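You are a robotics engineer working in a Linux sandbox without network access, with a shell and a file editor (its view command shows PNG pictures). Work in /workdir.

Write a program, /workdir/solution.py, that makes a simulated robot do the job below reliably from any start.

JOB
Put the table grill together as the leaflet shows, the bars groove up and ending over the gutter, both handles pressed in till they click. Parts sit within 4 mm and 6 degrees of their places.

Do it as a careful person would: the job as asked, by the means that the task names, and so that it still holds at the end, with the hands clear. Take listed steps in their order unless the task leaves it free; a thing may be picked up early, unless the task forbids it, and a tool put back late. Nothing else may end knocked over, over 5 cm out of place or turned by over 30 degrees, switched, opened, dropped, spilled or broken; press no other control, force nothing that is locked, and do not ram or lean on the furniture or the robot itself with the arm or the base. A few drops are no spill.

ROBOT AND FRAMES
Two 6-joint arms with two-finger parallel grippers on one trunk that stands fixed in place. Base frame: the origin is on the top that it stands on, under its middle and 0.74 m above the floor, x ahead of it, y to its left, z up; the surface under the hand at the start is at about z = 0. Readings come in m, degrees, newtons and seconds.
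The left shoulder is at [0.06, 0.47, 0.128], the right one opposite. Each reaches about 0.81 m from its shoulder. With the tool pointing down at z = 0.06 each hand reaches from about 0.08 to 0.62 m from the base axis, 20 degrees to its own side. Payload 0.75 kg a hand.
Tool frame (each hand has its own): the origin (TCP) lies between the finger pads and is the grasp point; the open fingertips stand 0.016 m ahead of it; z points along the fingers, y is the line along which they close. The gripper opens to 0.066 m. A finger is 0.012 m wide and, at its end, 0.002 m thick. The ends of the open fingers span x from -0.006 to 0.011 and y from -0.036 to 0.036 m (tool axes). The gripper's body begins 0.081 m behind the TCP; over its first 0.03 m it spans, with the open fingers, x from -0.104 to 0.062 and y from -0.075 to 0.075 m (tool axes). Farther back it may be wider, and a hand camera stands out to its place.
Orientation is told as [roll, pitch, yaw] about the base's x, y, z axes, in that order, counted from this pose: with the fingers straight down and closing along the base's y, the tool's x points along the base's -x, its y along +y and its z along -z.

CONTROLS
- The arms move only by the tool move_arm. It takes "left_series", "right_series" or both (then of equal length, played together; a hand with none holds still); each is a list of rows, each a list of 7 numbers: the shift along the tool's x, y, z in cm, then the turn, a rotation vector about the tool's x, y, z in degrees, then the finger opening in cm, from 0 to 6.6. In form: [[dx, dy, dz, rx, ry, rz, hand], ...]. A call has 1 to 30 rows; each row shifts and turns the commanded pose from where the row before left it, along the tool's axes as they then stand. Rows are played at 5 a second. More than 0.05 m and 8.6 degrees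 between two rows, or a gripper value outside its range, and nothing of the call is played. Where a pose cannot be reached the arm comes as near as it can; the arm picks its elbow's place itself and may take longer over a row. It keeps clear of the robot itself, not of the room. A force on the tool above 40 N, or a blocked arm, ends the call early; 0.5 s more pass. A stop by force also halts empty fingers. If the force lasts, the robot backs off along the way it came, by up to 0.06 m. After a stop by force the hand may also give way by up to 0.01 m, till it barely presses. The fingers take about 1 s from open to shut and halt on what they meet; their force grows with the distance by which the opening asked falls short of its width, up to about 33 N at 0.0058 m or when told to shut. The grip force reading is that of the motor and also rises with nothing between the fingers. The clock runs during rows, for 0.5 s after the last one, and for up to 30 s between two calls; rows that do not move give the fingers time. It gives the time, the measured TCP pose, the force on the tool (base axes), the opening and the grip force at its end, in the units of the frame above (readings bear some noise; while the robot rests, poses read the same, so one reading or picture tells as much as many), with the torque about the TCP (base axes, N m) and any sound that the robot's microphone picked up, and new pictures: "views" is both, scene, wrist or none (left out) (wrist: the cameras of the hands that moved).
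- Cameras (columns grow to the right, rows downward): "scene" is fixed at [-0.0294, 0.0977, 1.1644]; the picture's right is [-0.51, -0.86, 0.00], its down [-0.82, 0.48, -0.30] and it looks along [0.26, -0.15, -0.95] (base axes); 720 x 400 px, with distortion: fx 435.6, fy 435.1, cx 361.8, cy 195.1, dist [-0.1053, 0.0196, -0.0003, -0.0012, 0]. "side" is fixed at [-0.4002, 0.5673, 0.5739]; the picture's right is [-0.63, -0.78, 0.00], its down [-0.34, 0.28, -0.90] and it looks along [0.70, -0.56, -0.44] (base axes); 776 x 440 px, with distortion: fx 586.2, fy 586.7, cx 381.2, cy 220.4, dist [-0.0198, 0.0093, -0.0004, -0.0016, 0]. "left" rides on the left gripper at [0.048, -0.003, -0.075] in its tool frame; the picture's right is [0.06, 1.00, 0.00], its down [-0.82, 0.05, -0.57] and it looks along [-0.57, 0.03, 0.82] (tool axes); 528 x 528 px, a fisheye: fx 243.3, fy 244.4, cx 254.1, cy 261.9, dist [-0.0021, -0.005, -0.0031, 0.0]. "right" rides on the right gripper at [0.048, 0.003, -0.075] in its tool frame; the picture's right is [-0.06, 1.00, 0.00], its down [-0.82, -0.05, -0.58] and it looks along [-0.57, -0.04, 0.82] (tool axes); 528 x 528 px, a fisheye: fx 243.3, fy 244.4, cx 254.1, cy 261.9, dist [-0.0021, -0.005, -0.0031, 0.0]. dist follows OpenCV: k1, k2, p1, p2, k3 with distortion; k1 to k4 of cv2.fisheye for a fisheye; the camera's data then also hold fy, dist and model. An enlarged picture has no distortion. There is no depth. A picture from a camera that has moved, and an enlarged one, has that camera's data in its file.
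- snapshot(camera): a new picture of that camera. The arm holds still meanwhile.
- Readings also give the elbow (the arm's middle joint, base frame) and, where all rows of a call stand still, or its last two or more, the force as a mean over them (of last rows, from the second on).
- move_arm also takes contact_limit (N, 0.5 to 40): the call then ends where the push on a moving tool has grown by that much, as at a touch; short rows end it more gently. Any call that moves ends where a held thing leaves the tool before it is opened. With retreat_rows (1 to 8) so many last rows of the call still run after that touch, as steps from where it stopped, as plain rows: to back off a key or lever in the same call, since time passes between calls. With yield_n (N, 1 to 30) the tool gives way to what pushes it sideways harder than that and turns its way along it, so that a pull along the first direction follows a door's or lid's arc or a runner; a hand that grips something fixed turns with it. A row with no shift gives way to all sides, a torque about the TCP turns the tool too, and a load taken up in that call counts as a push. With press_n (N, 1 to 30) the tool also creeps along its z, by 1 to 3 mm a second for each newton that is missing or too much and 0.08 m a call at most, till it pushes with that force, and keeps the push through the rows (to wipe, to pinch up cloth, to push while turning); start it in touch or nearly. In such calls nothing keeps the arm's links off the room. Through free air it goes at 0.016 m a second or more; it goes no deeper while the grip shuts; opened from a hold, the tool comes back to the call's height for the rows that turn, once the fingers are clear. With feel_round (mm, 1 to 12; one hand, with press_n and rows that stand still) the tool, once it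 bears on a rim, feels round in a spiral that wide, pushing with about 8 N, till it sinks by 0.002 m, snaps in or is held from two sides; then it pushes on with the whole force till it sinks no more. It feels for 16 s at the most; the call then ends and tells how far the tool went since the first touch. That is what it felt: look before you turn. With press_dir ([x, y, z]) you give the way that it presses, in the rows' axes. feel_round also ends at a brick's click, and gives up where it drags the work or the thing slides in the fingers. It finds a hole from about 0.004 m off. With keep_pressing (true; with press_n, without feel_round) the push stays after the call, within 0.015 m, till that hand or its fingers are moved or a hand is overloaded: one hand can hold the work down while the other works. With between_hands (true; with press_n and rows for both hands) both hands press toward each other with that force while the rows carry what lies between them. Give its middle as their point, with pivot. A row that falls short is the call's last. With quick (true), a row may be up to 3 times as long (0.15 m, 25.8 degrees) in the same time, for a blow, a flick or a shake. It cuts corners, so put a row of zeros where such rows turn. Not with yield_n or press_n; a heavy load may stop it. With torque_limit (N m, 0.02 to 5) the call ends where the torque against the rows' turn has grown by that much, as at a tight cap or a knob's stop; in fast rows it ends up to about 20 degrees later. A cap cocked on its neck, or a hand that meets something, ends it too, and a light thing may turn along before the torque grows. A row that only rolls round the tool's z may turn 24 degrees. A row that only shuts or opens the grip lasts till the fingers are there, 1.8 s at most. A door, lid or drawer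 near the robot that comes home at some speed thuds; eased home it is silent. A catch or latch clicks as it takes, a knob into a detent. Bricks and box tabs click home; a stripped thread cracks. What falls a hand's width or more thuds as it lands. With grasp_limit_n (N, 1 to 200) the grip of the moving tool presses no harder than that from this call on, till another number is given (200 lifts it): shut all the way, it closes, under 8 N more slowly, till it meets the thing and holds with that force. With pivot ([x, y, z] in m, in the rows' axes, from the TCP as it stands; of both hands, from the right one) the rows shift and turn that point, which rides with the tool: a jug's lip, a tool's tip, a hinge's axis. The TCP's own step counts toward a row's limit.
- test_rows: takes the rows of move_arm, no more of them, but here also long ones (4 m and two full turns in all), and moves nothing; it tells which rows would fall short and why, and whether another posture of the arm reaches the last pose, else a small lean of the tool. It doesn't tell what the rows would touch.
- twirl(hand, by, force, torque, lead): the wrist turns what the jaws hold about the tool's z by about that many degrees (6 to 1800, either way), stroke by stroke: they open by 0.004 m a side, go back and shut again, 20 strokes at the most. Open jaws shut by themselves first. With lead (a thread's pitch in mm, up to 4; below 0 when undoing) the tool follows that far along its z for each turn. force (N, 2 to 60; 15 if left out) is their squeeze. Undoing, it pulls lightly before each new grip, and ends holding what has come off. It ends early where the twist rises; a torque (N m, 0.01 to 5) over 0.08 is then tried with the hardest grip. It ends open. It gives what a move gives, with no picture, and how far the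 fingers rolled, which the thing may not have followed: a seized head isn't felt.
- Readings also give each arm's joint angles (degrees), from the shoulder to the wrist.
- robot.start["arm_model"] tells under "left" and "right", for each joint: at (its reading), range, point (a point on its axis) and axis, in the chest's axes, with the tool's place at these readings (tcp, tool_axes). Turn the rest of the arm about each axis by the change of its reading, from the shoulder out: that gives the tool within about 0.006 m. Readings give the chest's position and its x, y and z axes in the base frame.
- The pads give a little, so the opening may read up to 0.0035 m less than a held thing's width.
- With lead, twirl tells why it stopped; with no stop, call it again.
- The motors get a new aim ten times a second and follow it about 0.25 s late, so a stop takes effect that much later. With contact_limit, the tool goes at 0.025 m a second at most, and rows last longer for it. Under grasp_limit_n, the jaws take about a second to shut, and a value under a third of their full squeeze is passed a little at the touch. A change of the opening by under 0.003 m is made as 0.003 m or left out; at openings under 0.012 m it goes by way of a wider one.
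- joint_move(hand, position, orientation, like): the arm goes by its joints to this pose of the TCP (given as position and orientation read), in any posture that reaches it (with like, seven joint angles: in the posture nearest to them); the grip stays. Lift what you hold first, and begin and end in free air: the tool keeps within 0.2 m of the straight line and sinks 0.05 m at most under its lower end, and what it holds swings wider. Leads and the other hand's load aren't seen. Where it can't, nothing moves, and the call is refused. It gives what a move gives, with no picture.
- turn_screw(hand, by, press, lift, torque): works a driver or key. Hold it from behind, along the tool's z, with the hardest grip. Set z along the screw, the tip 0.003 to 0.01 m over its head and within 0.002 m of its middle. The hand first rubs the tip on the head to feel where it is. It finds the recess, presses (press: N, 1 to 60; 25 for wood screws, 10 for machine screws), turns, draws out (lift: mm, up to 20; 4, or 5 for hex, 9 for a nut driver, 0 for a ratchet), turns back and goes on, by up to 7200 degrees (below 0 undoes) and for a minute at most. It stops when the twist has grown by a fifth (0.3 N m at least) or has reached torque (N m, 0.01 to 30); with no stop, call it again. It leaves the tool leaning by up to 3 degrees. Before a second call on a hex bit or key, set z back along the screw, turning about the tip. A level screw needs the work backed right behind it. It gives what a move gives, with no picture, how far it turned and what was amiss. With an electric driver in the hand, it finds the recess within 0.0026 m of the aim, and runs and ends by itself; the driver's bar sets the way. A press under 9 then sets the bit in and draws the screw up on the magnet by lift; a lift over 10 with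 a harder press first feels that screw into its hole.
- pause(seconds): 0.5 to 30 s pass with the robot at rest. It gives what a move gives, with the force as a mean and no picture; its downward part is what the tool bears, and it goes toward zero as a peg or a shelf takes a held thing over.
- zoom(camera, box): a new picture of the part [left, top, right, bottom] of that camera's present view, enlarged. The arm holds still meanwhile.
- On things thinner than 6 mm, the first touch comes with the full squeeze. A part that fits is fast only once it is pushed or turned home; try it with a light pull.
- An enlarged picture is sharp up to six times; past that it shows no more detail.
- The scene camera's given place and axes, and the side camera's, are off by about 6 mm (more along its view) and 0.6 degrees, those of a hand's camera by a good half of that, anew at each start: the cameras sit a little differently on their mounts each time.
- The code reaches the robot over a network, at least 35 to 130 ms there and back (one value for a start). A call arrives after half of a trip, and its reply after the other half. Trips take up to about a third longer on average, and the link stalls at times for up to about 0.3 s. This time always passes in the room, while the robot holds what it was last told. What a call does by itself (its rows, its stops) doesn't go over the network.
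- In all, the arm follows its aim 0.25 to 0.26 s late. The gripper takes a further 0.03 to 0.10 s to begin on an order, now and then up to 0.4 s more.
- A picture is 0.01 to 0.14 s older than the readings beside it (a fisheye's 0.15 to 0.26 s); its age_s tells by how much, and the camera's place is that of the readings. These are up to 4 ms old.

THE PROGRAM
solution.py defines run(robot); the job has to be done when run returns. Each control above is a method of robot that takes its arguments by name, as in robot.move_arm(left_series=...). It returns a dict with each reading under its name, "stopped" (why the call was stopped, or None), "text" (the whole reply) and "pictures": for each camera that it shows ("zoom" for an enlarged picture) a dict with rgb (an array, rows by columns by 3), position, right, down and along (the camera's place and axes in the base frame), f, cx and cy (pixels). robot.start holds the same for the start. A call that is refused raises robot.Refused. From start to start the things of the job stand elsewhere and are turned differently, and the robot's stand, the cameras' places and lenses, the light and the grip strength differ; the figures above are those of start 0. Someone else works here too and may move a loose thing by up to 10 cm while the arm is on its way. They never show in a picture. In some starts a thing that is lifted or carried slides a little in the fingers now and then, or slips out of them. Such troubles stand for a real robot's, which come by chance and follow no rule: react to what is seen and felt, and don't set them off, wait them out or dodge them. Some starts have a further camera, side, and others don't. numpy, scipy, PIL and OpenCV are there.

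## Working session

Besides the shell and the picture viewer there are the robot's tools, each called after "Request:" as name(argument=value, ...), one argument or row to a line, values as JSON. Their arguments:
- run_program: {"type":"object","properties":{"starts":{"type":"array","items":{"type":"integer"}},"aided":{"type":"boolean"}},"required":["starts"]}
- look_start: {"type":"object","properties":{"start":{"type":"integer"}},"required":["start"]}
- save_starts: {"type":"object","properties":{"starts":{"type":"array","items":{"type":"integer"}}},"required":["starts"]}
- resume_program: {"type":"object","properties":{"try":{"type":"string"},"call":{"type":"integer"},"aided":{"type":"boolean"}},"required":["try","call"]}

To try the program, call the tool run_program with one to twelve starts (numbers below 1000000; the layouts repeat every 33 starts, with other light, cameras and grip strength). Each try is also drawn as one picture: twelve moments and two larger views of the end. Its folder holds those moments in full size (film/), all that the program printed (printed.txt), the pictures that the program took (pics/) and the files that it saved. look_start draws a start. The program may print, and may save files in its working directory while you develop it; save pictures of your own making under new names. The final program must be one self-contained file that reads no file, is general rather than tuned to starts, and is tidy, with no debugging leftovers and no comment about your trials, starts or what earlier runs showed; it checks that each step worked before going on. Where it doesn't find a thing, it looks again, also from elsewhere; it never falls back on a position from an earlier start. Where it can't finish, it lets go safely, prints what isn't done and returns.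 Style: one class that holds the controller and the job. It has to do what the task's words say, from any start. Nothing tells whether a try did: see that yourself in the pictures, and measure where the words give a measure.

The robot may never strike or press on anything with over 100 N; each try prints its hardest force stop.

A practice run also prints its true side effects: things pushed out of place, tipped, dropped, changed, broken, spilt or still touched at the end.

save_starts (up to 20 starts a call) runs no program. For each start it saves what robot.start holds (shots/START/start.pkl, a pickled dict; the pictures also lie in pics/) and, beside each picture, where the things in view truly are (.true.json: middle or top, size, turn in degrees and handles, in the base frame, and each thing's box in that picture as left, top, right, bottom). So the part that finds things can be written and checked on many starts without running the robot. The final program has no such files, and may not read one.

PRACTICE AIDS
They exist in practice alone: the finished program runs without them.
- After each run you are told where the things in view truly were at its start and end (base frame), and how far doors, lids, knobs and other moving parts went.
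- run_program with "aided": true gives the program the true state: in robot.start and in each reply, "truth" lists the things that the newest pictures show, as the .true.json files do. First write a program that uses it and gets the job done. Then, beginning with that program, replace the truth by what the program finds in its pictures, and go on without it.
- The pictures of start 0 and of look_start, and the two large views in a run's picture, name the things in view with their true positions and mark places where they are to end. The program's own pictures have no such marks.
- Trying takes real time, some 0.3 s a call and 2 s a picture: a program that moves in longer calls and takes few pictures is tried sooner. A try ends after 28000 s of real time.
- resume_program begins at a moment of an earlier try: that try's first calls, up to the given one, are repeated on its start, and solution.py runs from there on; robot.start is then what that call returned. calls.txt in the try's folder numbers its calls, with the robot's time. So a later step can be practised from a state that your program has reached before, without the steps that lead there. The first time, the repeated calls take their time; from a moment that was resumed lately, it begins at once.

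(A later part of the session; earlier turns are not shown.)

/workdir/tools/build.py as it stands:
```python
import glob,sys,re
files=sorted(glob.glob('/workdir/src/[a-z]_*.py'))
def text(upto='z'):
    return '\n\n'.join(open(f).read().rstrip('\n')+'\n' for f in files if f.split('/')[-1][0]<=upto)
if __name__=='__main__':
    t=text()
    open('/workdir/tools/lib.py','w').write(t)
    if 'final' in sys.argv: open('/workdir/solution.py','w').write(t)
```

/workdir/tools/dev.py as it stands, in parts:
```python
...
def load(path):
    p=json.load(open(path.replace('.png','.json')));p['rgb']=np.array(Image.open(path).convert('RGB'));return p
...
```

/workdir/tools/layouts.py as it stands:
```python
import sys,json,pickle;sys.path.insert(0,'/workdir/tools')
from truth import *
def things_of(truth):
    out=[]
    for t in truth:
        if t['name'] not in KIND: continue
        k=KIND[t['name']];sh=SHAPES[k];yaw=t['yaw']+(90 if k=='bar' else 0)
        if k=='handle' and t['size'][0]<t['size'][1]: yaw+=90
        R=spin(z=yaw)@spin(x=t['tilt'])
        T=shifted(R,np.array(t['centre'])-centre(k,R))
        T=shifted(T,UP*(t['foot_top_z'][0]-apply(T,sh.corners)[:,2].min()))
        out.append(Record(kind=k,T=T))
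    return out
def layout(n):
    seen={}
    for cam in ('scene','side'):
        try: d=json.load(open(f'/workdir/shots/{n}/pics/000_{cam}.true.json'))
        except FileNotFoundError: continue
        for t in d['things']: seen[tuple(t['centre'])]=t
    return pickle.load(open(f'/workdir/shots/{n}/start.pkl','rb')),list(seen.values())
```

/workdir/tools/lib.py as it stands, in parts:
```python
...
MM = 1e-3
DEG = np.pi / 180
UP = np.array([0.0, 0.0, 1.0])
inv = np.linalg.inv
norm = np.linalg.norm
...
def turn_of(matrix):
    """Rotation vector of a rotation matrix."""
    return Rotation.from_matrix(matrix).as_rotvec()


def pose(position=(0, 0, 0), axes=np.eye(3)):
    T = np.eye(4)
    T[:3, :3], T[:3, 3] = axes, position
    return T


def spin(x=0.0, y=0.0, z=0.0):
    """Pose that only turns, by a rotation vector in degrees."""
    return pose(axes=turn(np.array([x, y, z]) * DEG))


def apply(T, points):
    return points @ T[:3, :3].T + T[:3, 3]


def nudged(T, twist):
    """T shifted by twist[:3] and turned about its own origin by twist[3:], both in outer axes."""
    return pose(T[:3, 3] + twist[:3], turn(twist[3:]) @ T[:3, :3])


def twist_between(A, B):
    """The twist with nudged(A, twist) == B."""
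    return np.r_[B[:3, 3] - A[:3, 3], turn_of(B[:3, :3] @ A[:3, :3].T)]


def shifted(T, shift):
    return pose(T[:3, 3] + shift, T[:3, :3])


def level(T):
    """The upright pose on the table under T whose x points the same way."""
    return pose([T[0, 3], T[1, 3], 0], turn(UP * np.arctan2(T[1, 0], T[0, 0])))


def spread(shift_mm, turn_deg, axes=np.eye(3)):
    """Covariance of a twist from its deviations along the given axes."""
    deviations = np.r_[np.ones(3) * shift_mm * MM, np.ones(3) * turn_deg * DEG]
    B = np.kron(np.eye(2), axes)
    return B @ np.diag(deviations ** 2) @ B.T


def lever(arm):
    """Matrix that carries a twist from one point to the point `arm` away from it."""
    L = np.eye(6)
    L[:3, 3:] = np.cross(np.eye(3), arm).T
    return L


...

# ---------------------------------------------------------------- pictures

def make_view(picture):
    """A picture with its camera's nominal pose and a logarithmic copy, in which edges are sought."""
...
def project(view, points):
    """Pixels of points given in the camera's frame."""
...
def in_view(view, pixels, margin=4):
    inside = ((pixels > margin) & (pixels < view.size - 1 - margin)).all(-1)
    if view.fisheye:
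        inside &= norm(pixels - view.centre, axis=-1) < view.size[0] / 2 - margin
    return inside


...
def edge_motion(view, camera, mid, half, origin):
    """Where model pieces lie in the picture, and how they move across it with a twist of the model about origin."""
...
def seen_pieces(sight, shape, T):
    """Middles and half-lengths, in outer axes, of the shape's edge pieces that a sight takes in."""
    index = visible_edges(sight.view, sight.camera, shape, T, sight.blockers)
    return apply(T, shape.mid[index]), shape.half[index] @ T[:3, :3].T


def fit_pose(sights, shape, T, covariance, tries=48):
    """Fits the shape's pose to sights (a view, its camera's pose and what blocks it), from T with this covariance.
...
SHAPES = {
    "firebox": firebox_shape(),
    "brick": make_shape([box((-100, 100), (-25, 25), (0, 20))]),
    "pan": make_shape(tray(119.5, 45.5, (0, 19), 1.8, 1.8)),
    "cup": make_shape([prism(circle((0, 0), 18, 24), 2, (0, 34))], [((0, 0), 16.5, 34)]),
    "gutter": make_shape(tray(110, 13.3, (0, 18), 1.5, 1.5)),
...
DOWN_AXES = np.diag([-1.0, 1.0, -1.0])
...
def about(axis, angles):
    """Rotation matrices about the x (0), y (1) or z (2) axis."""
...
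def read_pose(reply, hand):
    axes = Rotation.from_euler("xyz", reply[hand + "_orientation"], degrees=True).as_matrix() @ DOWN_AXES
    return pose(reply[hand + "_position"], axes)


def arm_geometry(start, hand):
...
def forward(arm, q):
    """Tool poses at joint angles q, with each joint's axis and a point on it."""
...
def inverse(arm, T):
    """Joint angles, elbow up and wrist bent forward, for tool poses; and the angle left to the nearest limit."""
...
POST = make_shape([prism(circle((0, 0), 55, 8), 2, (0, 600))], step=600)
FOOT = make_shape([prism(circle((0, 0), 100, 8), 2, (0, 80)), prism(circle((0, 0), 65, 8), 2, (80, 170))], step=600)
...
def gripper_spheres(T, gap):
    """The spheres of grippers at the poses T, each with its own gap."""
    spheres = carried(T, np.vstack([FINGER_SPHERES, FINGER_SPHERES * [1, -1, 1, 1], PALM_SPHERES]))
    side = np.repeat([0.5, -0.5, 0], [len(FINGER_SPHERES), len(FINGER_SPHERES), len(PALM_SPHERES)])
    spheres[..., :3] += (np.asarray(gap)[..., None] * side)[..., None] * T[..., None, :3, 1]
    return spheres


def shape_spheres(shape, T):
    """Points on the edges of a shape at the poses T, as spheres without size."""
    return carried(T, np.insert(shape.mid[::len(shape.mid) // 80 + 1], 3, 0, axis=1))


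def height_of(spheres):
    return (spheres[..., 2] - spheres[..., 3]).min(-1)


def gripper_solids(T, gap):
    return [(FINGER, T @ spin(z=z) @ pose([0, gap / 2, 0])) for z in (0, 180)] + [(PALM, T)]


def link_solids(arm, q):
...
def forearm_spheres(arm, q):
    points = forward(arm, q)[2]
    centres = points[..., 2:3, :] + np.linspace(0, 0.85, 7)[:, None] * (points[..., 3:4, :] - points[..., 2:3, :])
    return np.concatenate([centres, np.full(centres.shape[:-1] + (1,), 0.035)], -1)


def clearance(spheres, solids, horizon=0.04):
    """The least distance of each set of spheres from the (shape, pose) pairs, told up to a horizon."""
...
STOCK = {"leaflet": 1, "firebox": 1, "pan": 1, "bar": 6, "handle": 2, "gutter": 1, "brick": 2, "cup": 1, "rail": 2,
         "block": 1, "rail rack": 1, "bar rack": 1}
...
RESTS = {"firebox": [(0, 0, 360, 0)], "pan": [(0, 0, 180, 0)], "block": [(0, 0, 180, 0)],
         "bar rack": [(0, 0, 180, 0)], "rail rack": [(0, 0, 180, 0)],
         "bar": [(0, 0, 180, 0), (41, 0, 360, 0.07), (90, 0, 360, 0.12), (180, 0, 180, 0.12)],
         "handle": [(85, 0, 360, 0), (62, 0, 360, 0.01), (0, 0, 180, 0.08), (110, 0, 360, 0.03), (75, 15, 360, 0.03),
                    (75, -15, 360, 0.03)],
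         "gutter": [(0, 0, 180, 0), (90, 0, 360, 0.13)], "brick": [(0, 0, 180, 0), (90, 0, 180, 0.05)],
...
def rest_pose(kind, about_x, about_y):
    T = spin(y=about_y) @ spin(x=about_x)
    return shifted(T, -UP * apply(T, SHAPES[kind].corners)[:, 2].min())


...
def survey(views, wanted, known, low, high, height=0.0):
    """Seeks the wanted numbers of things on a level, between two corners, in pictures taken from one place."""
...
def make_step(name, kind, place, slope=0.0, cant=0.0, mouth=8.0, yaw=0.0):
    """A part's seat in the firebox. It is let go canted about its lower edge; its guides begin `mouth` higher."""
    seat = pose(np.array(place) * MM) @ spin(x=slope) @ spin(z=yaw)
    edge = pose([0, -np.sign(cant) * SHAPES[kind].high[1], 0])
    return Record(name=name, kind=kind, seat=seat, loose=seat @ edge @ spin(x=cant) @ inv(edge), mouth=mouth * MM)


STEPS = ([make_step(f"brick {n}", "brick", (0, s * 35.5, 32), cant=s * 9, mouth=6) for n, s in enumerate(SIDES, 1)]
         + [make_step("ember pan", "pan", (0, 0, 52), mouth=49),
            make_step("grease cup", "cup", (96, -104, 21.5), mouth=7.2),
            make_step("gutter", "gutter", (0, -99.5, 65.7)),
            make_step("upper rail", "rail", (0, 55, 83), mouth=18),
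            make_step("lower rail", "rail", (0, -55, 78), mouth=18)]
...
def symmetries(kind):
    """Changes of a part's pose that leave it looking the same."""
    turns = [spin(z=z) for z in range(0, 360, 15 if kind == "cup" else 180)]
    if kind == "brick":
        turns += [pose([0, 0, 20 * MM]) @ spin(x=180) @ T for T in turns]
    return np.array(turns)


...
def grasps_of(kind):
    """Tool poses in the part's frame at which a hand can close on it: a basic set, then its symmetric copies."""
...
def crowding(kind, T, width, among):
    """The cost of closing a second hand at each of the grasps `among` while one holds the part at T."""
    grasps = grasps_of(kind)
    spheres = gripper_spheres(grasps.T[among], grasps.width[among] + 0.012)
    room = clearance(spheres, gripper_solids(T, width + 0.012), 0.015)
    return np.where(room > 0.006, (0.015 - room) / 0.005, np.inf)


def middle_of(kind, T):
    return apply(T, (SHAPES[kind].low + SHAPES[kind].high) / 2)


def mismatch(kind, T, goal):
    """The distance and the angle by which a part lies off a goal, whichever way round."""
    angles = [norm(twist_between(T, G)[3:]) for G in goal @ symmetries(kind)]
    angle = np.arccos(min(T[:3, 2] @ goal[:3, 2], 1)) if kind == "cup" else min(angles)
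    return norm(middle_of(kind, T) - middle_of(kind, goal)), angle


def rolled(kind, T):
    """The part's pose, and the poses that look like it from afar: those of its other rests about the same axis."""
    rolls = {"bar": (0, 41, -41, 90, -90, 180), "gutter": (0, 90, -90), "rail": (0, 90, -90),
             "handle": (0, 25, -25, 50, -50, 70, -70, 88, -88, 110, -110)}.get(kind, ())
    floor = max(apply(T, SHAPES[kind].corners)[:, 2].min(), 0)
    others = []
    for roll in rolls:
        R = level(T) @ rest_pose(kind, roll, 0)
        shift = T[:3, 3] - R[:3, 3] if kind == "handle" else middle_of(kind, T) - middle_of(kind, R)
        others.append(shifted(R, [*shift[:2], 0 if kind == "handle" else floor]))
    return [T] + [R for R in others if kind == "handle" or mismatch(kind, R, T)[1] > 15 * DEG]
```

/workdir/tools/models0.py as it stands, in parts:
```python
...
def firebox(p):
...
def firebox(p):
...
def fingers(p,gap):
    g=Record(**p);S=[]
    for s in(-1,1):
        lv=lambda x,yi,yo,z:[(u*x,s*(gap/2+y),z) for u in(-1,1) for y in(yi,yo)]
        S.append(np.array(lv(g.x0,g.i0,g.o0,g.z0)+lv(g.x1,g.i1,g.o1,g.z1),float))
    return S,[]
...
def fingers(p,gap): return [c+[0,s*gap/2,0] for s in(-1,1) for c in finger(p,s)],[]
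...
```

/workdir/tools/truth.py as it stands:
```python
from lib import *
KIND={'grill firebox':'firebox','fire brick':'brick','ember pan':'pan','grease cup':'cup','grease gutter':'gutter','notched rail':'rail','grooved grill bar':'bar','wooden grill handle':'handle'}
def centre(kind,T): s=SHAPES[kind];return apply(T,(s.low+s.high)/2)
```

```bash
cd /workdir; python3 - <<'E'
s=open('src/e_steps.py').read()
s=s[:s.index('def rolled')]+'''def rolled(kind, T, eye):
    """A part's pose, and its other rests about the same axis, which look much the same from a distant eye."""
    rolls = {"bar": (0, 41, -41, 90, -90), "gutter": (0, 90, -90), "rail": (0, 90, -90),
             "handle": (0, 45, -45, 66, -66, 85, -85, 108, -108)}.get(kind, ())
    mark = np.zeros(3) if kind == "handle" else middle_of(kind, np.eye(4))
    ray, poses = apply(T, mark) - eye, [T]
    for roll in rolls:
        R = level(T) @ rest_pose(kind, roll, 0)
        R = shifted(R, eye + ray * (apply(R, mark)[2] - eye[2]) / ray[2] - apply(R, mark))
        if mismatch(kind, R, T)[1] > 12 * DEG:
            poses.append(R)
    return poses
'''
open('src/e_steps.py','w').write(s)
E
cat > src/f_job.py <<'E'
# ---------------------------------------------------------------- the controller and the job

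FRICTION = np.array([0.25, 0.6, 0.35, 0.15, 0.15, 0.3]) * DEG
CAMERA_NOISE = spread(0.4, 0.12)
WIDE_OPEN = 0.066
STAND_OFF = 0.055
TABLE = (np.array([0.03, -0.68]), np.array([0.78, 0.72]))
HAND_OVER, PUT_DOWN = 6.0, 18.0


class Trouble(Exception):
    """Something did not go as planned."""


class Lost(Trouble):
    """A thing is not where it was thought to be."""


def backed(T, distance=STAND_OFF):
    return T @ pose([0, 0, -distance])


def raised(T, height):
    return pose(UP * height) @ T


class GrillBuilder:
    """Finds the parts, calibrates both arms on the firebox and builds the grill step by step."""

    def __init__(self, robot):
        self.robot, self.rng = robot, np.random.default_rng(0)
        self.hands = [self.make_hand("left", 0), self.make_hand("right", 18)]
        self.furniture = [(POST, np.eye(4))] + [(FOOT, pose(h.arm.shoulder * [1, 1, 0])) for h in self.hands]
        self.things, self.placed, self.firebox = [], {}, None
        self.scene_error = np.eye(4)
        deviations = np.r_[np.array([1.2, 1.2, 1.2, 3, 3, 3]) * DEG, [4 * MM] * 3, [0.6 * DEG] * 3,
                           [4 * MM] * 3, [0.7 * DEG] * 3]
        self.covariance = np.diag(np.r_[deviations, deviations, [1e-5] * 6] ** 2)

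    def make_hand(self, name, first):
        start = self.robot.start
        arm, T, lens = arm_geometry(start, name), read_pose(start, name), make_view(start["pictures"][name])
        return Record(name=name, arm=arm, lens=lens, q=inverse(arm, T)[0], lag=np.zeros(6), opening=WIDE_OPEN,
                      gap=WIDE_OPEN, load=None, hold=None, width=0.0, offsets=np.zeros(6), base=np.eye(4),
                      eye=inv(T) @ lens.T, span=slice(first, first + 18), side=np.sign(arm.shoulder[1]))

    def other(self, hand):
        return self.hands[hand is self.hands[0]]

    # ------------------------------------------------------------ where everything is

    def tool(self, hand, q=None):
        return hand.base @ forward(hand.arm, hand.q if q is None else q)[0]

    def joints_for(self, hand, T):
        return inverse(hand.arm, inv(hand.base) @ T)

    def note(self, reply):
        for hand in self.hands:
            hand.q = inverse(hand.arm, read_pose(reply, hand.name))[0] + hand.offsets
            hand.gap = reply[hand.name + "_finger_gap"]
            if hand.load:
                hand.load.T = self.tool(hand) @ hand.hold
        return reply

    def solids(self, *without, kinds=SHAPES):
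        return [(SHAPES[t.kind], t.T) for t in self.things if t.kind in kinds and not any(t is w for w in without)]

    def arm_solids(self, hand, q=None):
        q = hand.q if q is None else q
        return gripper_solids(self.tool(hand, q), hand.gap) + link_solids(hand.arm, q)

    def room(self, hand, q, *without):
        """How far the arm and its load stay from everything else, at each of the joint angles q."""
        T, other = self.tool(hand, q), self.other(hand)
        spheres = [gripper_spheres(T, max(hand.gap, hand.opening)), forearm_spheres(hand.arm, q)]
        if hand.load:
            spheres.append(shape_spheres(SHAPES[hand.load.kind], T @ hand.hold))
        spheres = np.concatenate(spheres, -2)
        solids = self.solids(hand.load, *without) + self.furniture + self.arm_solids(other)
        return np.minimum(clearance(spheres, solids), height_of(spheres))

    # ------------------------------------------------------------ moving

    def play(self, hand, path, still=0, pressing=False):
        """Runs through joint angles, aiming past each by the joints' friction."""
        q, lag = hand.q, hand.lag
        aims = [q + lag]
        for target in path:
            if not pressing:
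                lag = np.where(np.abs(target - q) > 0.06 * DEG, 0.75 * np.sign(target - q) * FRICTION, lag)
            aims.append(target + lag)
            q = target
        poses = forward(hand.arm, np.array(aims + aims[-1:] * still) - hand.offsets)[0]
        rows = [[*(100 * D[:3, 3]), *(turn_of(D[:3, :3]) / DEG), 100 * hand.opening]
                for D in inv(poses[:-1]) @ poses[1:]]
        reply = self.note(self.robot.move_arm(**{hand.name + "_series": np.array(rows).tolist()}))
        hand.lag = aims[-1] - hand.q if pressing else np.clip(aims[-1] - hand.q, -FRICTION, FRICTION)
        if reply["stopped"]:
            hand.lag = np.zeros(6)
            raise Trouble(reply["stopped"])
        return reply

    def follow(self, hand, corners, stride, still=0):
        """Goes along a line through joint angles, easing in and out, with rows no longer than stride."""
        dense = np.vstack([np.linspace(a, b, 12, endpoint=False) for a, b in zip([hand.q, *corners], corners)]
                          + [corners[-1]])
        T = forward(hand.arm, dense)[0]
        swing = norm(np.diff(T[:, :3, :3], axis=0), axis=(1, 2)) / np.sqrt(2)
        length = np.maximum(norm(np.diff(T[:, :3, 3], axis=0), axis=1), 0.28 * swing)
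        length = np.r_[0, np.cumsum(length + 1e-9)]
        calls = int(length[-1] / (22 * stride)) + 1
        for k in range(calls):
            count = int(length[-1] / calls / stride) + 2
            paces = np.minimum(np.minimum(np.arange(1, count + 3), np.arange(count + 2, 0, -1)), 3)
            marks = (k + np.cumsum(paces) / paces.sum()) * length[-1] / calls
            self.play(hand, np.column_stack([np.interp(marks, length, angles) for angles in dense.T]), still)

    def glide(self, hand, T, stride=0.012, still=0):
        """Goes straight to the tool pose T."""
        start = self.tool(hand)
        twist = twist_between(start, T)
        q, slack = self.joints_for(hand, np.array([nudged(start, twist * u) for u in np.linspace(0.2, 1, 5)]))
        if slack.min() < -6 * DEG:
            raise Trouble("out of reach")
        self.follow(hand, q, stride, still)

    def settle(self, hand, T, tolerance=0.6 * MM, tries=5):
        """Corrects what the soft joints left over, sideways more finely than along the fingers."""
        for _ in range(tries):
            miss = twist_between(self.tool(hand), T)
            if norm(miss[:2]) < tolerance and abs(miss[2]) < 1.6 * tolerance and norm(miss[3:]) < 10 * tolerance:
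                break
            if norm(miss[:3]) > 0.015:
                raise Trouble("the hand is held back")
            self.play(hand, [hand.q + 0.8 * (self.joints_for(hand, T)[0] - hand.q)])

    def route(self, hand, goal):
        """Corners of a way to the joint angles `goal` that keeps clear of everything."""
        first, last = np.minimum(self.room(hand, np.array([hand.q, goal])), 0.03) - 0.004
        lifts = [np.array([0, -a, 0, 0, 0.4 * a, 0]) for a in (0.12, 0.3)]
        ways = [[]] + [[hand.q + a, goal + b] for a in [0, *lifts] for b in [0, *lifts]][1:]
        for _ in range(80):
            detour = (hand.q + goal) / 2 + lifts[1] + self.rng.normal(0, [0.35, 0.25, 0.3, 0.5, 0.4, 0.6])
            ways.append([hand.q + lifts[0] * self.rng.integers(2), detour, goal + lifts[0] * self.rng.integers(2)])
        for way in ways:
            corners = np.array([hand.q, *way, goal])
            path = np.vstack([np.linspace(a, b, int(np.abs(b - a).max() / 0.05) + 3) for a, b in zip(corners, corners[1:])])
            T = self.tool(hand, path)
            again, slack = self.joints_for(hand, T)
            if slack.min() < min(slack[0], slack[-1], 0) - DEG or np.abs(again - path).max() > 0.01:
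                continue
            gone = np.r_[0, np.cumsum(norm(np.diff(T[:, :3, 3], axis=0), axis=1))]
            need = np.minimum(np.minimum(first + 0.2 * gone, last + 0.2 * (gone[-1] - gone)), 0.028)
            if all((self.room(hand, path[part]) >= need[part]).all() for part in (slice(2, None, 5), slice(None))):
                return corners[1:]
        raise Trouble("no free way")

    def travel(self, hand, T, still=0):
        self.follow(hand, self.route(hand, self.joints_for(hand, T)[0]), 0.028 if hand.load else 0.034, still)

    def retire(self, hand, out_of_sight=False):
        """Takes the arm out of the other's way, or right out of the scene camera's view of the table."""
        place, yaw = ((-0.02, 0.8, 0.25), 100) if out_of_sight else ((0.33, 0.5, 0.3), 0)
        T = pose(np.array(place) * [1, hand.side, 1], about(2, hand.side * yaw * DEG) @ DOWN_AXES)
        if norm((self.tool(hand) - T)[:3, 3]) > 0.03:
            self.travel(hand, T)

    def open_to(self, hand, opening):
        hand.opening = float(np.clip(opening, 0.012, WIDE_OPEN))
        if abs(hand.gap - hand.opening) > 0.002:
            self.play(hand, [], still=2)

    # ------------------------------------------------------------ looking

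    def sight(self, hand, view, q, subject):
        """What a picture from this hand's camera at q can show of the subject."""
        blockers = gripper_solids(self.tool(hand, q), hand.gap) + self.arm_solids(self.other(hand))
        solids = [(shape, T) for shape, T in self.solids(subject) if norm((T - subject.T)[:2, 3]) < 0.3]
        return Record(view=view, camera=self.tool(hand, q) @ hand.eye, blockers=blockers + solids)

    def sensitivity(self, hand, q):
        """How the firebox's apparent pose, seen at q, hangs on the calibration; and that pose's covariance."""
        T, axes, points = forward(hand.arm, q)
        camera, spot = hand.base @ T @ hand.eye, self.firebox.T[:3, 3]
        H, from_camera = np.zeros((6, 42)), lever(spot - camera[:3, 3])
        H[:, 36:] = np.eye(6)
        H[:, hand.span] = -np.hstack([np.vstack([np.cross(axes, spot - points).T, axes.T]),
                                      lever(spot - hand.arm.shoulder), from_camera @ np.kron(np.eye(2), T[:3, :3])])
        return H, H @ self.covariance @ H.T + from_camera @ CAMERA_NOISE @ from_camera.T

    def loosen_firebox(self, shift_mm, turn_deg):
        self.covariance[36:, 36:] += spread((shift_mm, shift_mm, 0), (0, 0, turn_deg))

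    def anchor(self, hand, view):
        """Improves the calibration by the firebox in a new picture. Gives the camera's pose, or None."""
        H, S = self.sensitivity(hand, hand.q)
        sight = self.sight(hand, view, hand.q, self.firebox)
        doubt = np.sqrt(np.trace(S[:3, :3]))
        fit = fit_pose([sight], SHAPES["firebox"], self.firebox.T, S, tries=300 if doubt > 0.006 else 32)
        if fit.count < 60 or fit.support < 0.45:
            return None
        gain = self.covariance @ H.T @ inv(S)
        change = gain @ twist_between(self.firebox.T, fit.T)
        self.covariance -= gain @ (S - inv(inv(S) + fit.information)) @ gain.T
        self.firebox.T = nudged(self.firebox.T, change[36:])
        for thing in self.placed.values():
            thing.T = self.firebox.T @ thing.within
        for each in self.hands:
            joints, base, eye = change[each.span].reshape(3, 6)
            each.offsets, each.q, each.eye = each.offsets + joints, each.q + joints, nudged(each.eye, eye)
            each.base = nudged(pose(each.arm.shoulder), base) @ pose(-each.arm.shoulder) @ each.base
        return self.firebox.T @ inv(fit.T) @ sight.camera

    def look(self, hand, subject, closely=True):
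        """Takes a picture from where the hand is, enlarged if the subject is small in it."""
        view = make_view(self.note(self.robot.snapshot(camera=hand.name))["pictures"][hand.name])
        camera = self.anchor(hand, view)
        sight = self.sight(hand, view, hand.q, subject)
        sight.anchored, sight.wide, sight.hand = camera is not None, view, hand
        if sight.anchored:
            sight.camera = camera
        points = apply(inv(sight.camera) @ subject.T, SHAPES[subject.kind].corners)
        pixels = project(view, points)
        size = max(np.ptp(pixels, axis=0).max() * 1.3, 0.2 * view.f[0] / norm(points.mean(0)))
        corners = (pixels.min(0) + pixels.max(0)) / 2 + np.array([[-0.5], [0.5]]) * size
        if closely and size < 300 and in_view(view, corners.mean(0), 90):
            area = np.clip(corners, 0, view.size).astype(int).ravel().tolist()
            sight.view = make_view(self.robot.zoom(camera=hand.name, box=area)["pictures"]["zoom"])
        return sight

    def telling(self, sight, subject):
        """What a sight would tell about the subject's pose, as an information matrix."""
        mid, half = seen_pieces(sight, SHAPES[subject.kind], subject.T)
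        if len(mid) < 8:
            return np.zeros((6, 6))
        *_, jacobian, weight = edge_motion(sight.view, sight.camera, mid, half, subject.T[:3, 3])
        from_camera = lever(subject.T[:3, 3] - sight.camera[:3, 3])
        edges = (jacobian.T * weight) @ jacobian / 6 + 1e-6 * np.eye(6)
        return inv(inv(edges) + from_camera @ CAMERA_NOISE @ from_camera.T)

    def go_and_look(self, hand, subject, earlier=(), distances=(0.16, 0.26), lowest=35, margin=0.03):
        """Goes to the free place from which a picture adds most to what is known of the subject, and takes it."""
        count, rng = 1500, self.rng
        far = rng.uniform(*distances, count) + 0.2 * (rng.random(count) < 0.3) * rng.random(count)
        aim = about(2, rng.uniform(0, 2 * np.pi, count)) @ about(1, np.arccos(rng.uniform(-1, -np.sin(lowest * DEG), count)))
        cameras = np.tile(np.eye(4), (count, 1, 1))
        cameras[:, :3, 3] = middle_of(subject.kind, subject.T) - far[:, None] * aim[..., 2]
        cameras[:, :3, :3] = aim @ about(2, rng.uniform(0, 2 * np.pi, count)) @ about(0, -rng.uniform(0.15, 0.5, count))
        q, slack = self.joints_for(hand, cameras @ inv(hand.eye))
        cost = 0.35 * np.abs(q - hand.q).max(1) + 8 * np.maximum(far - distances[1], 0)
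        order = [k for k in np.argsort(cost + 0.8 * rng.random(count)) if slack[k] > 3 * DEG][:90]
        order = [k for k, room in zip(order, self.room(hand, q[order]) if order else ()) if room > margin][:20]
        prior = inv(inv(spread(5, 5)) + sum(self.telling(sight, subject) for sight in earlier))
        merits = []
        for k in order:
            doubt = self.sensitivity(hand, q[k])[1] if subject is self.firebox else prior
            told = self.telling(self.sight(hand, hand.lens, q[k], subject), subject)
            merits.append(np.linalg.slogdet(np.eye(6) + doubt @ told)[1] / 2 - cost[k])
        for best in np.argsort(merits)[::-1][:4]:
            try:
                way = self.route(hand, q[order[best]])
            except Trouble:
                continue
            self.follow(hand, way, 0.034, still=2)
            return self.look(hand, subject, closely=subject is not self.firebox)
        raise Trouble(f"no place to see the {subject.kind} from")

    def scan(self):
        """Pictures of the table from the scene camera with both arms out of the way: the whole, then enlarged parts."""
        for hand in self.hands:
            self.retire(hand, out_of_sight=True)
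        views = [make_view(self.robot.snapshot(camera="scene")["pictures"]["scene"])]
        whole = views[0]
        grid = np.stack(np.meshgrid(*(np.arange(a, b, 0.02) for a, b in zip(*TABLE)), [0.0]), -1).reshape(-1, 3)
        pixels = project(whole, apply(inv(whole.T), grid))
        pixels = pixels[in_view(whole, pixels, 0)]
        size = whole.size / np.clip(whole.T[2, 3] / whole.f[0] / 0.0008, 2, 6)

        def starts(values, axis):
            count = int(max(0, np.ceil((np.ptp(values) - size[axis]) / (size[axis] - 8)))) + 1
            return np.linspace(values.min(), values.max() - size[axis], count).clip(0, whole.size[axis] - size[axis])

        for y in starts(pixels[:, 1], 1):
            for x in starts(pixels[np.abs(pixels[:, 1] - y - size[1] / 2) < size[1] / 2 + 3, 0], 0):
                area = [int(x), int(y), int(x + size[0]), int(y + size[1])]
                views.append(make_view(self.robot.zoom(camera="scene", box=area)["pictures"]["zoom"]))
        for view in views:
            view.T = self.scene_error @ view.T
        return views

    def take_stock(self):
        """Finds anew everything that is not yet built in."""
        views = self.scan()
        known = [t for t in self.things if t is self.firebox or t.kind == "leaflet"] + list(self.placed.values())
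        wanted = {kind: count - sum(t.kind == kind for t in known) for kind, count in STOCK.items()}
        found = survey(views, {kind: count for kind, count in wanted.items() if count}, known, *TABLE)
        for thing in found:
            thing.eye = views[0].T[:3, 3]
        self.things = known + found

    def calibrate(self):
        """Learns each arm's errors, and the scene camera's, from pictures of the firebox."""
        self.firebox = next((t for t in self.things if t.kind == "firebox"), None)
        if not self.firebox:
            raise Lost("the firebox is not to be seen")
        self.firebox.T = seen = level(self.firebox.T)
        self.loosen_firebox(12, 1.5)
        for hand in self.hands:
            self.retire(hand)
            good = 0
            for _ in range(16):
                if good < 8:
                    distances, margin = ((0.22, 0.34), 0.03) if good > 1 else ((0.3, 0.36), 0.039)
                    good += self.go_and_look(hand, self.firebox, (), distances, 40, margin).anchored
            self.retire(hand)
            if good < 5:
                raise Lost("the firebox is not to be seen")
        error = level(self.firebox.T) @ inv(seen)
        self.scene_error = error @ self.scene_error
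        for thing in self.things:
            if thing is not self.firebox:
                thing.T = error @ thing.T

    def refit(self, thing, sights, covariance):
        """The best fit of a loose thing to the sights, over the ways that it may lie."""
        guesses = [thing.T] if thing.eye is None else rolled(thing.kind, thing.T, thing.eye)
        fits = [fit_pose(sights, SHAPES[thing.kind], T, covariance(T)) for T in guesses]
        return max(fits, key=lambda fit: (fit.support - 0.35) * fit.count ** 0.5)

    def inspect(self, hand, thing):
        """Measures a loose thing and its neighbours from two sides."""
        def covariance(T):
            return spread(5, (9, 5, 5) if thing.kind == "handle" else (5, 1.5, 2), T[:3, :3])

        self.retire(self.other(hand))
        self.open_to(hand, WIDE_OPEN)
        sights = []
        while len(sights) < 4:
            sights.append(self.go_and_look(hand, thing, sights))
            fit = self.refit(thing, sights, covariance)
            if len(sights) > 1 and min(fit.support, fit.latest) > 0.5:
                break
            if len(sights) > 1 and fit.latest < 0.35:
                raise Lost(f"the {thing.kind} has gone")
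        shift, thing.T, thing.eye = fit.T[:3, 3] - thing.T[:3, 3], fit.T, None
        corners = apply(thing.T, SHAPES[thing.kind].mid[::5])
        for near in self.things:
            loose = near.kind != "leaflet" and not any(near is t for t in (thing, self.firebox, *self.placed.values()))
            if loose and clearance(np.insert(corners, 3, 0, 1), [(SHAPES[near.kind], near.T)]) < 0.035:
                wide = [Record(view=s.wide, camera=s.camera, blockers=[b for b in s.blockers if b[1] is not near.T]
                               + [(SHAPES[thing.kind], thing.T)]) for s in sights]
                fit = fit_pose(wide, SHAPES[near.kind], near.T, spread(4, (4, 1.5, 2), near.T[:3, :3]), 24)
                if fit.support > 0.5 and fit.count > 25:
                    near.T = fit.T
        return sights

    def weigh_up(self, hand, watcher):
        """Measures how the part lies in the hand, with its own camera and the other hand's."""
        thing = hand.load
        self.open_to(watcher, WIDE_OPEN)
        sights = []
        for attempt in range(3):
            own = self.sight(hand, hand.lens, hand.q, thing)
            sights.append(self.go_and_look(watcher, thing, [own, *sights], (0.18, 0.28), lowest=0))
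            if not attempt:
                sights.insert(0, self.look(hand, thing))
            axes = self.tool(hand)[:3, :3]
            thing.T = self.tool(hand) @ hand.hold
            roll = 12 if thing.kind in ("handle", "pan") else 3
            fits = [fit_pose(sights, SHAPES[thing.kind], thing.T, spread((x, 1.5, x), (roll, y, 2), axes), tries)
                    for x, y, tries in ((2.5, 3, 48), (9, 14, 200))]
            fit = fits[int(fits[1].support > fits[0].support + 0.03)]
            if min(fit.support, fit.latest) > 0.5:
                thing.T, hand.hold = fit.T, inv(self.tool(hand)) @ fit.T
                return sights
        raise Trouble(f"the {thing.kind} is not to be seen in the hand")

    # ------------------------------------------------------------ planning

    def rate(self, hand, tools, widths, solids, height=0.05):
        """The cost of holding something at each of the tool poses; infinite out of reach or without room."""
        slack = np.min([self.joints_for(hand, T)[1] for T in (tools, backed(tools), raised(tools, height))], axis=0)
        cost = np.full(len(tools), np.inf)
        usable = np.flatnonzero((slack > 2 * DEG) & (tools[:, 2, 2] < -0.4))
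        if len(usable):
            spheres = gripper_spheres(tools[usable], widths[usable] + 0.006)
            room = np.minimum(clearance(spheres, solids + self.furniture, 0.008), height_of(spheres) + 0.003)
            arm = clearance(forearm_spheres(hand.arm, self.joints_for(hand, tools[usable])[0]), solids + self.furniture)
            cost[usable] = (np.where((room > 0.5 * MM) & (arm > 0.02), (np.maximum(0.008 - room, 0) / 0.004) ** 2, np.inf)
                            + np.maximum(1 - slack[usable] / (15 * DEG), 0))
        return cost

    def picking_costs(self, hand, thing):
        grasps = grasps_of(thing.kind)
        return grasps.cost + self.rate(hand, thing.T @ grasps.T, grasps.width, self.solids(thing))

    def seating_costs(self, step, thing):
        """For each hand's name, the cost of building the part in with each grasp."""
        grasps = grasps_of(step.kind)
        tools, widths = self.firebox.T @ step.loose @ grasps.T[:grasps.basic], grasps.width[:grasps.basic]
        return {hand.name: grasps.cost + np.tile(self.rate(hand, tools, widths, self.solids(thing), step.hover), grasps.copies)
                for hand in self.hands}

    def meeting(self, giver, kind, held, taken):
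        """A pose in the air at which the giver, with grasp `held`, and the other hand, with `taken`, both reach the part."""
        count, taker = 3000, self.other(giver)
        parts = np.tile(np.eye(4), (count, 1, 1))
        parts[:, :3, :3] = Rotation.from_quat(self.rng.normal(size=(count, 4))).as_matrix()
        parts[:, :3, 3] = self.rng.uniform([0.18, -0.12, 0.24], [0.42, 0.12, 0.38], (count, 3))
        (q, a), (p, b) = self.joints_for(giver, parts @ held), self.joints_for(taker, parts @ taken)
        slack = np.min([a, b, self.joints_for(giver, backed(parts @ held))[1],
                        self.joints_for(taker, backed(parts @ taken))[1]], axis=0)
        upward = np.maximum((parts @ held)[:, 2, 2], 0) + np.maximum((parts @ taken)[:, 2, 2], 0)
        cost = 2 * upward - 3 * np.minimum(slack, 0.4) + 0.25 * (np.abs(q[:, 3:]).sum(1) + np.abs(p[:, 3:]).sum(1))
        solids = self.solids(giver.load) + self.furniture
        for k in [k for k in np.argsort(cost) if slack[k] > 5 * DEG][:12]:
            tools = parts[k] @ np.array([held, backed(held), taken, backed(taken)])
            spheres, arms = gripper_spheres(tools, WIDE_OPEN), (forearm_spheres(giver.arm, q[k]), forearm_spheres(taker.arm, p[k]))
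            part = shape_spheres(SHAPES[kind], parts[k])
            if (min(clearance(s, solids).min() for s in (spheres, part, *arms)) > 0.035
                    and clearance(np.vstack([*spheres[2:], arms[1], part]), link_solids(giver.arm, q[k])) > 0.02
                    and clearance(np.vstack([*spheres[:2], arms[0], part]), link_solids(taker.arm, p[k])) > 0.02):
                return parts[k]
        return None

    def relay(self, hand, kind, held, width, seating):
        """The cheapest hand-over from the grasp `held` that leads to the seat, at once or by handing back."""
        grasps, onward = grasps_of(kind), seating[self.other(hand).name]
        for _ in range(2):
            among = np.argsort(onward)[:min(np.isfinite(onward).sum(), 600)]
            if len(among):
                costs = HAND_OVER + onward[among] + crowding(kind, held, width, among)
                for k in [k for k in np.argsort(costs) if np.isfinite(costs[k])][:5]:
                    place = self.meeting(hand, kind, held, grasps.T[among[k]])
                    if place is not None:
                        return Record(cost=costs[k], grasp=among[k], place=place)
            if "back" not in seating:
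                seating["back"] = {}
            if hand.name not in seating["back"]:
                own, among = seating[hand.name], np.argsort(grasps.cost)[:900]
                back = np.full(len(own), np.inf)
                for k in [k for k in np.argsort(own[:grasps.basic]) if np.isfinite(own[k])][:24:3]:
                    back[among] = np.minimum(back[among], own[k] + crowding(kind, grasps.T[k], grasps.width[k], among))
                seating["back"][hand.name] = HAND_OVER + grasps.cost + back
            onward = seating["back"][hand.name]
        return None

    def plan_pick(self, thing, step, hands):
        """The hand and grasp with which a thing gets to its seat most easily."""
        grasps, seating, plans = grasps_of(step.kind), self.seating_costs(step, thing), []
        picking = [(hand, self.picking_costs(hand, thing)) for hand in hands]
        for hand, costs in picking:
            direct = costs + seating[hand.name] - grasps.cost
            plans += [(direct.min(), hand, direct.argmin()), (costs.min() + PUT_DOWN, hand, costs.argmin())]
        for hand, costs in picking:
            order = np.argsort(costs)
            for k in order[np.unique(np.geomspace(1, max(np.isfinite(costs).sum(), 1), 14).astype(int)) - 1]:
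                if step.kind != "cup" and costs[k] + HAND_OVER < min(plan[0] for plan in plans):
                    relay = self.relay(hand, step.kind, grasps.T[k], grasps.width[k], seating)
                    plans += [(costs[k] + relay.cost, hand, k)] if relay else []
        cost, hand, grasp = min(plans, key=lambda plan: plan[0])
        return Record(cost=cost, hand=hand, grasp=grasp)

    def choose(self, step):
        """The loose part that is easiest to build in, and a hand to measure it with."""
        built = list(self.placed.values())
        loose = [t for t in self.things if t.kind == step.kind and not any(t is b for b in built)]
        if not loose:
            raise Lost(f"no {step.kind} is to be seen")
        seating, grasps, options = self.seating_costs(step, loose[0]), grasps_of(step.kind), []
        for thing, hand in itertools.product(loose, self.hands):
            costs = self.picking_costs(hand, thing)
            cost = min((costs + seating[hand.name] - grasps.cost).min(),
                       costs.min() + HAND_OVER + min(seating[self.other(hand).name].min(), 2 * HAND_OVER),
                       100 + norm(thing.T[:3, 3] - hand.arm.shoulder))
            options.append((cost + 3 * thing.failures, thing, hand))
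        return min(options, key=lambda option: option[0])[1:]

    def opening_for(self, T, width, solids):
        """The opening that leaves the fingers most room, between the part and what stands round it."""
        margins = np.array([3, 4, 5, 6, 8]) * MM
        room = clearance(gripper_spheres(np.tile(T, (len(margins), 1, 1)), width + 2 * margins), solids, 0.008)
        return width + 2 * margins[np.argmax(np.minimum(margins, room) + 0.1 * margins)]

    # ------------------------------------------------------------ handling

    def close_on(self, hand, thing, width):
        """Shuts the fingers and takes the thing as the hand's load, centred between them."""
        hand.opening = 0.0
        self.play(hand, [], still=3)
        if not width - 0.0045 < hand.gap < width + 0.003:
            self.open_to(hand, width + 0.012)
            raise Trouble(f"the fingers did not close on the {thing.kind} as they should")
        hand.load, hand.width, hand.hold = thing, width, inv(self.tool(hand)) @ thing.T

    def let_go(self, hand, opening):
        hand.load = None
        hand.opening = float(np.clip(opening, 0.012, WIDE_OPEN))
        self.play(hand, [], still=3)
        self.glide(hand, backed(self.tool(hand)), 0.01, still=2)

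    def reach_for(self, hand, thing, grasp, sights, solids):
        """Brings the open fingers round a thing, after a last look from close by."""
        grasps, shape = grasps_of(thing.kind), SHAPES[thing.kind]
        self.open_to(hand, self.opening_for(thing.T @ grasps.T[grasp], grasps.width[grasp], solids + [(shape, thing.T)]))
        self.travel(hand, backed(thing.T @ grasps.T[grasp]), still=2)
        sight = self.look(hand, thing, closely=False)
        fit = fit_pose([sight], shape, thing.T, spread(1.5, 1))
        if fit.count > 15 and fit.support < 0.4:
            raise Lost(f"the {thing.kind} has gone")
        thing.T = fit.T
        T = thing.T @ grasps.T[grasp]
        self.glide(hand, backed(T, 0.024))
        self.settle(hand, backed(T, 0.024), 0.8 * MM)
        self.glide(hand, T, 0.005)
        self.settle(hand, T, 0.8 * MM, 3)

    def pick(self, step):
        """Takes up a part for this step, and gives the hand that holds it."""
        thing, hand = self.choose(step)
        thing.failures += 1
        sights = self.inspect(hand, thing)
        plan = self.plan_pick(thing, step, self.hands)
        if plan.hand is not hand and np.isfinite(plan.cost):
            hand = plan.hand
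            sights = self.inspect(hand, thing)
            plan = self.plan_pick(thing, step, [hand])
        if not np.isfinite(plan.cost):
            raise Trouble(f"no hand gets at the {thing.kind}")
        self.reach_for(hand, thing, plan.grasp, sights, self.solids(thing))
        self.close_on(hand, thing, grasps_of(thing.kind).width[plan.grasp])
        self.glide(hand, raised(self.tool(hand), 0.05), 0.008)
        return hand

    def hand_over(self, giver, relay):
        taker, thing = self.other(giver), giver.load
        self.retire(taker)
        self.travel(giver, relay.place @ inv(giver.hold), still=2)
        sights = self.weigh_up(giver, taker)
        self.reach_for(taker, thing, relay.grasp, sights, self.arm_solids(giver))
        self.close_on(taker, thing, grasps_of(thing.kind).width[relay.grasp])
        self.let_go(giver, giver.width + 0.012)
        self.retire(giver)
        return taker

    def lower(self, hand, goal, mouth):
        """Lowers the load into its guides, feeling round for them where it lands on their rim."""
        T = goal @ inv(hand.hold)
        self.glide(hand, raised(T, mouth + 0.003))
        self.settle(hand, raised(T, mouth + 0.003), 0.4 * MM, 8)
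        for height in np.linspace(mouth, 0, int(mouth / 0.012) + 2)[1:]:
            self.glide(hand, raised(T, height), 0.003)
        self.settle(hand, T, 0.8 * MM, 1)

    def install(self, hand, step):
        thing, watcher = hand.load, self.other(hand)
        self.retire(watcher)
        self.travel(hand, raised(self.goal_for(hand, step)[0], step.hover) @ inv(hand.hold), still=2)
        self.loosen_firebox(1, 0.5)
        self.weigh_up(hand, watcher)
        goal, cost = self.goal_for(hand, step)
        self.glide(hand, raised(goal, step.hover) @ inv(hand.hold))
        self.lower(hand, goal, step.mouth)
        self.let_go(hand, self.opening_for(self.tool(hand), hand.width, self.solids()))
        thing.T = self.firebox.T @ step.seat
        self.verify(step, thing)

    def verify(self, step, thing):
        self.loosen_firebox(1, 0.5)
        sights = [self.look(hand, thing) for hand in self.hands]
        fit = fit_pose(sights, SHAPES[thing.kind], self.firebox.T @ step.seat, spread(3, 3))
        thing.T = fit.T
        distance, angle = mismatch(thing.kind, thing.T, self.firebox.T @ step.seat)
        if fit.support < 0.4 or distance > 3 * MM or angle > 4 * DEG:
            raise Trouble(f"the {thing.kind} does not sit right")
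        thing.within = inv(self.firebox.T) @ thing.T
        self.placed[step.name] = thing

    def goal_for(self, hand, step):
        """The way round in which the hand best builds in its load as it now holds it, and the cost of that."""
        goals = self.firebox.T @ step.loose @ symmetries(step.kind)
        costs = self.rate(hand, goals @ inv(hand.hold), np.full(len(goals), hand.width), self.solids(hand.load), step.hover)
        return goals[costs.argmin()], costs.min()

    def put_down(self, hand, step=None):
        """Lays the load on a free spot of the table: for a step, on one from which the other hand can do it."""
        thing, count, taker = hand.load, 4000, self.other(hand)
        rests = np.array([rest_pose(thing.kind, *rest[:2]) for rest in RESTS[thing.kind][:1]])
        spots = np.tile(np.eye(4), (count, 1, 1))
        spots[:, :3, :3] = about(2, self.rng.uniform(0, 2 * np.pi, count))
        spots[:, :2, 3] = self.rng.uniform([0.1, -0.5], [0.55, 0.5], (count, 2))
        spots = spots @ rests[self.rng.integers(len(rests), size=count)]
        spots = spots[np.argsort(np.abs(spots[:, 1, 3]) + 0.3 * spots[:, 0, 3])]
        spots = spots[self.joints_for(hand, spots @ inv(hand.hold))[1] > 5 * DEG][:600]
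        solids = self.solids(thing)
        spots = spots[clearance(shape_spheres(SHAPES[thing.kind], spots), solids + self.furniture) > 0.025]
        costs = self.rate(hand, spots @ inv(hand.hold), np.full(len(spots), hand.width), solids)
        for spot in spots[costs < 2][:40:2]:
            thing.T = spot
            if not step or self.plan_pick(thing, step, [taker]).cost < PUT_DOWN:
                break
        else:
            raise Trouble(f"no place to put the {thing.kind} down")
        self.retire(taker)
        self.travel(hand, raised(spot, 0.05) @ inv(hand.hold))
        self.lower(hand, spot, 0.005)
        self.let_go(hand, self.opening_for(self.tool(hand), hand.width, self.solids()))
        thing.T, thing.failures = spot, 0

    def build_in(self, step):
        hand = self.pick(step)
        for _ in range(4):
            if np.isfinite(self.goal_for(hand, step)[1]):
                return self.install(hand, step)
            relay = step.kind != "cup" and self.relay(hand, step.kind, inv(hand.hold), hand.width,
                                                      self.seating_costs(step, hand.load))
            if relay:
                hand = self.hand_over(hand, relay)
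            else:
                self.put_down(hand, step)
                hand = self.pick(step)
        raise Trouble(f"the {step.kind} does not get to its seat")

    def build(self):
        self.take_stock()
        self.calibrate()
        for step in STEPS:
            self.build_in(step)
        for hand in self.hands:
            self.retire(hand)


def run(robot):
    GrillBuilder(robot).build()
E
python3 - <<'E'
s=open('/workdir/src/e_steps.py').read()
s=s.replace('''    return Record(name=name, kind=kind, seat=seat, loose=seat @ edge @ spin(x=cant) @ inv(edge), mouth=mouth * MM)''','''    return Record(name=name, kind=kind, seat=seat, loose=seat @ edge @ spin(x=cant) @ inv(edge), mouth=mouth * MM,
                  hover=max(125 - place[2], mouth + 25) * MM)''')
open('/workdir/src/e_steps.py','w').write(s)
s=open('/workdir/src/f_job.py').read()
s=s.replace("            thing.eye = views[0].T[:3, 3]\n","            thing.eye, thing.failures = views[0].T[:3, 3], 0\n")
open('/workdir/src/f_job.py','w').write(s)
E
python3 tools/build.py
cat > tools/mock.py <<'E'
"""Kinematic mock: real planner, perfect perception."""
import sys,time,traceback;sys.path.insert(0,'/workdir/tools')
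import lib
from layouts import *
np.set_printoptions(precision=3,suppress=True,linewidth=200)
def fake_fit(sights,shape,T,cov,tries=0):
    return Record(T=T,information=np.eye(6)*1e7,support=.8,latest=.8,count=100)
real_fit=lib.fit_pose
class Mock(GrillBuilder):
    def take_stock(s): s.things=s.given
    def play(s,hand,path,still=0,pressing=False):
        s.calls+=1;s.rows+=len(path)+still
        assert len(path)+still<=30,len(path)
        if len(path):
            T=forward(hand.arm,np.vstack([hand.q,path]))[0]
            for A,B in zip(T,T[1:]):
                t=twist_between(A,B);assert norm(t[:3])<.045 and norm(t[3:])<7.9*DEG,t
            hand.q=np.array(path[-1])
        hand.gap=hand.opening or s.w
        if hand.load: hand.load.T=s.tool(hand)@hand.hold
        return dict(text='click')
    def close_on(s,hand,thing,width): s.w=width;hand_w=super().close_on(hand,thing,width)
    def look(s,hand,subject,closely=True):
        s.pics+=1;x=s.sight(hand,hand.lens,hand.q,subject);x.anchored,x.wide,x.hand=True,hand.lens,hand;return x
    def hand_over(s,g,r): s.ev.append('%s>%.0f'%(g.name[0],r.cost));return super().hand_over(g,r)
    def put_down(s,h,step=None): s.ev.append('down');return super().put_down(h,step)
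def one(n):
    start,tr=layout(n);t0=time.time()
    b=Mock(Record(start=start));b.calls=b.rows=b.pics=0
    import os
    f=[f for f in ('/workdir/runs/005_start%d/log.pkl'%n,'/workdir/runs/006_start%d/log.pkl'%n) if os.path.exists(f)]
    th=things_of(tr)
    for t in th:
        if t.kind=='handle': t.T=shifted(t.T,-UP*min(apply(t.T,SHAPES['handle'].corners)[:,2].min(),0))
    th.append(Record(kind='leaflet',T=pose([.65,0,0])))
    for t in th: t.eye,t.failures=None,0
    b.given=th;lib.fit_pose=fake_fit;out=[]
    b.take_stock();b.calibrate()
    for st in b.ordered() if hasattr(b,'ordered') else STEPS:
        b.ev=[];t1=time.time()
        try: b.build_in(st)
        except Trouble as e:
            b.ev.append('FAIL %s @%s'%(e,[f.name for f in traceback.extract_tb(sys.exc_info()[2])][2:]))
            for h in b.hands:
                if h.load: b.things=[t for t in b.things if t is not h.load];h.load=None
                h.q=b.joints_for(h,pose([.33,.5*h.side,.3],DOWN_AXES))[0]
        if b.ev or time.time()-t1>15: out.append('%s %s %.0fs'%(st.name,' '.join(b.ev),time.time()-t1))
    return '%d: %.0fs calls %d rows %d pics %d | '%(n,time.time()-t0,b.calls,b.rows,b.pics)+'; '.join(out)
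if __name__=='__main__':
    from multiprocessing import Pool
    with Pool(2) as p:
        for o in p.imap(one,[int(a) for a in sys.argv[1:]]): print(o,flush=True)
E
OMP_NUM_THREADS=1 timeout 550 python3 tools/mock.py 0 7 2>&1 | tail -20
```

```text
0: 17s calls 353 rows 3988 pics 133 | brick 2 r>10 1s; lower rail l>10 1s; handle 1 l>8 1s; handle 2 r>8 1s
7: 16s calls 330 rows 3901 pics 121 | brick 1 r>13 2s; brick 2 r>12 1s; ember pan r>8 1s; bar 2 FAIL out of reach @['install', 'glide'] 1s; handle 2 FAIL no place to see the handle from @['pick', 'inspect', 'go_and_look'] 2s
```

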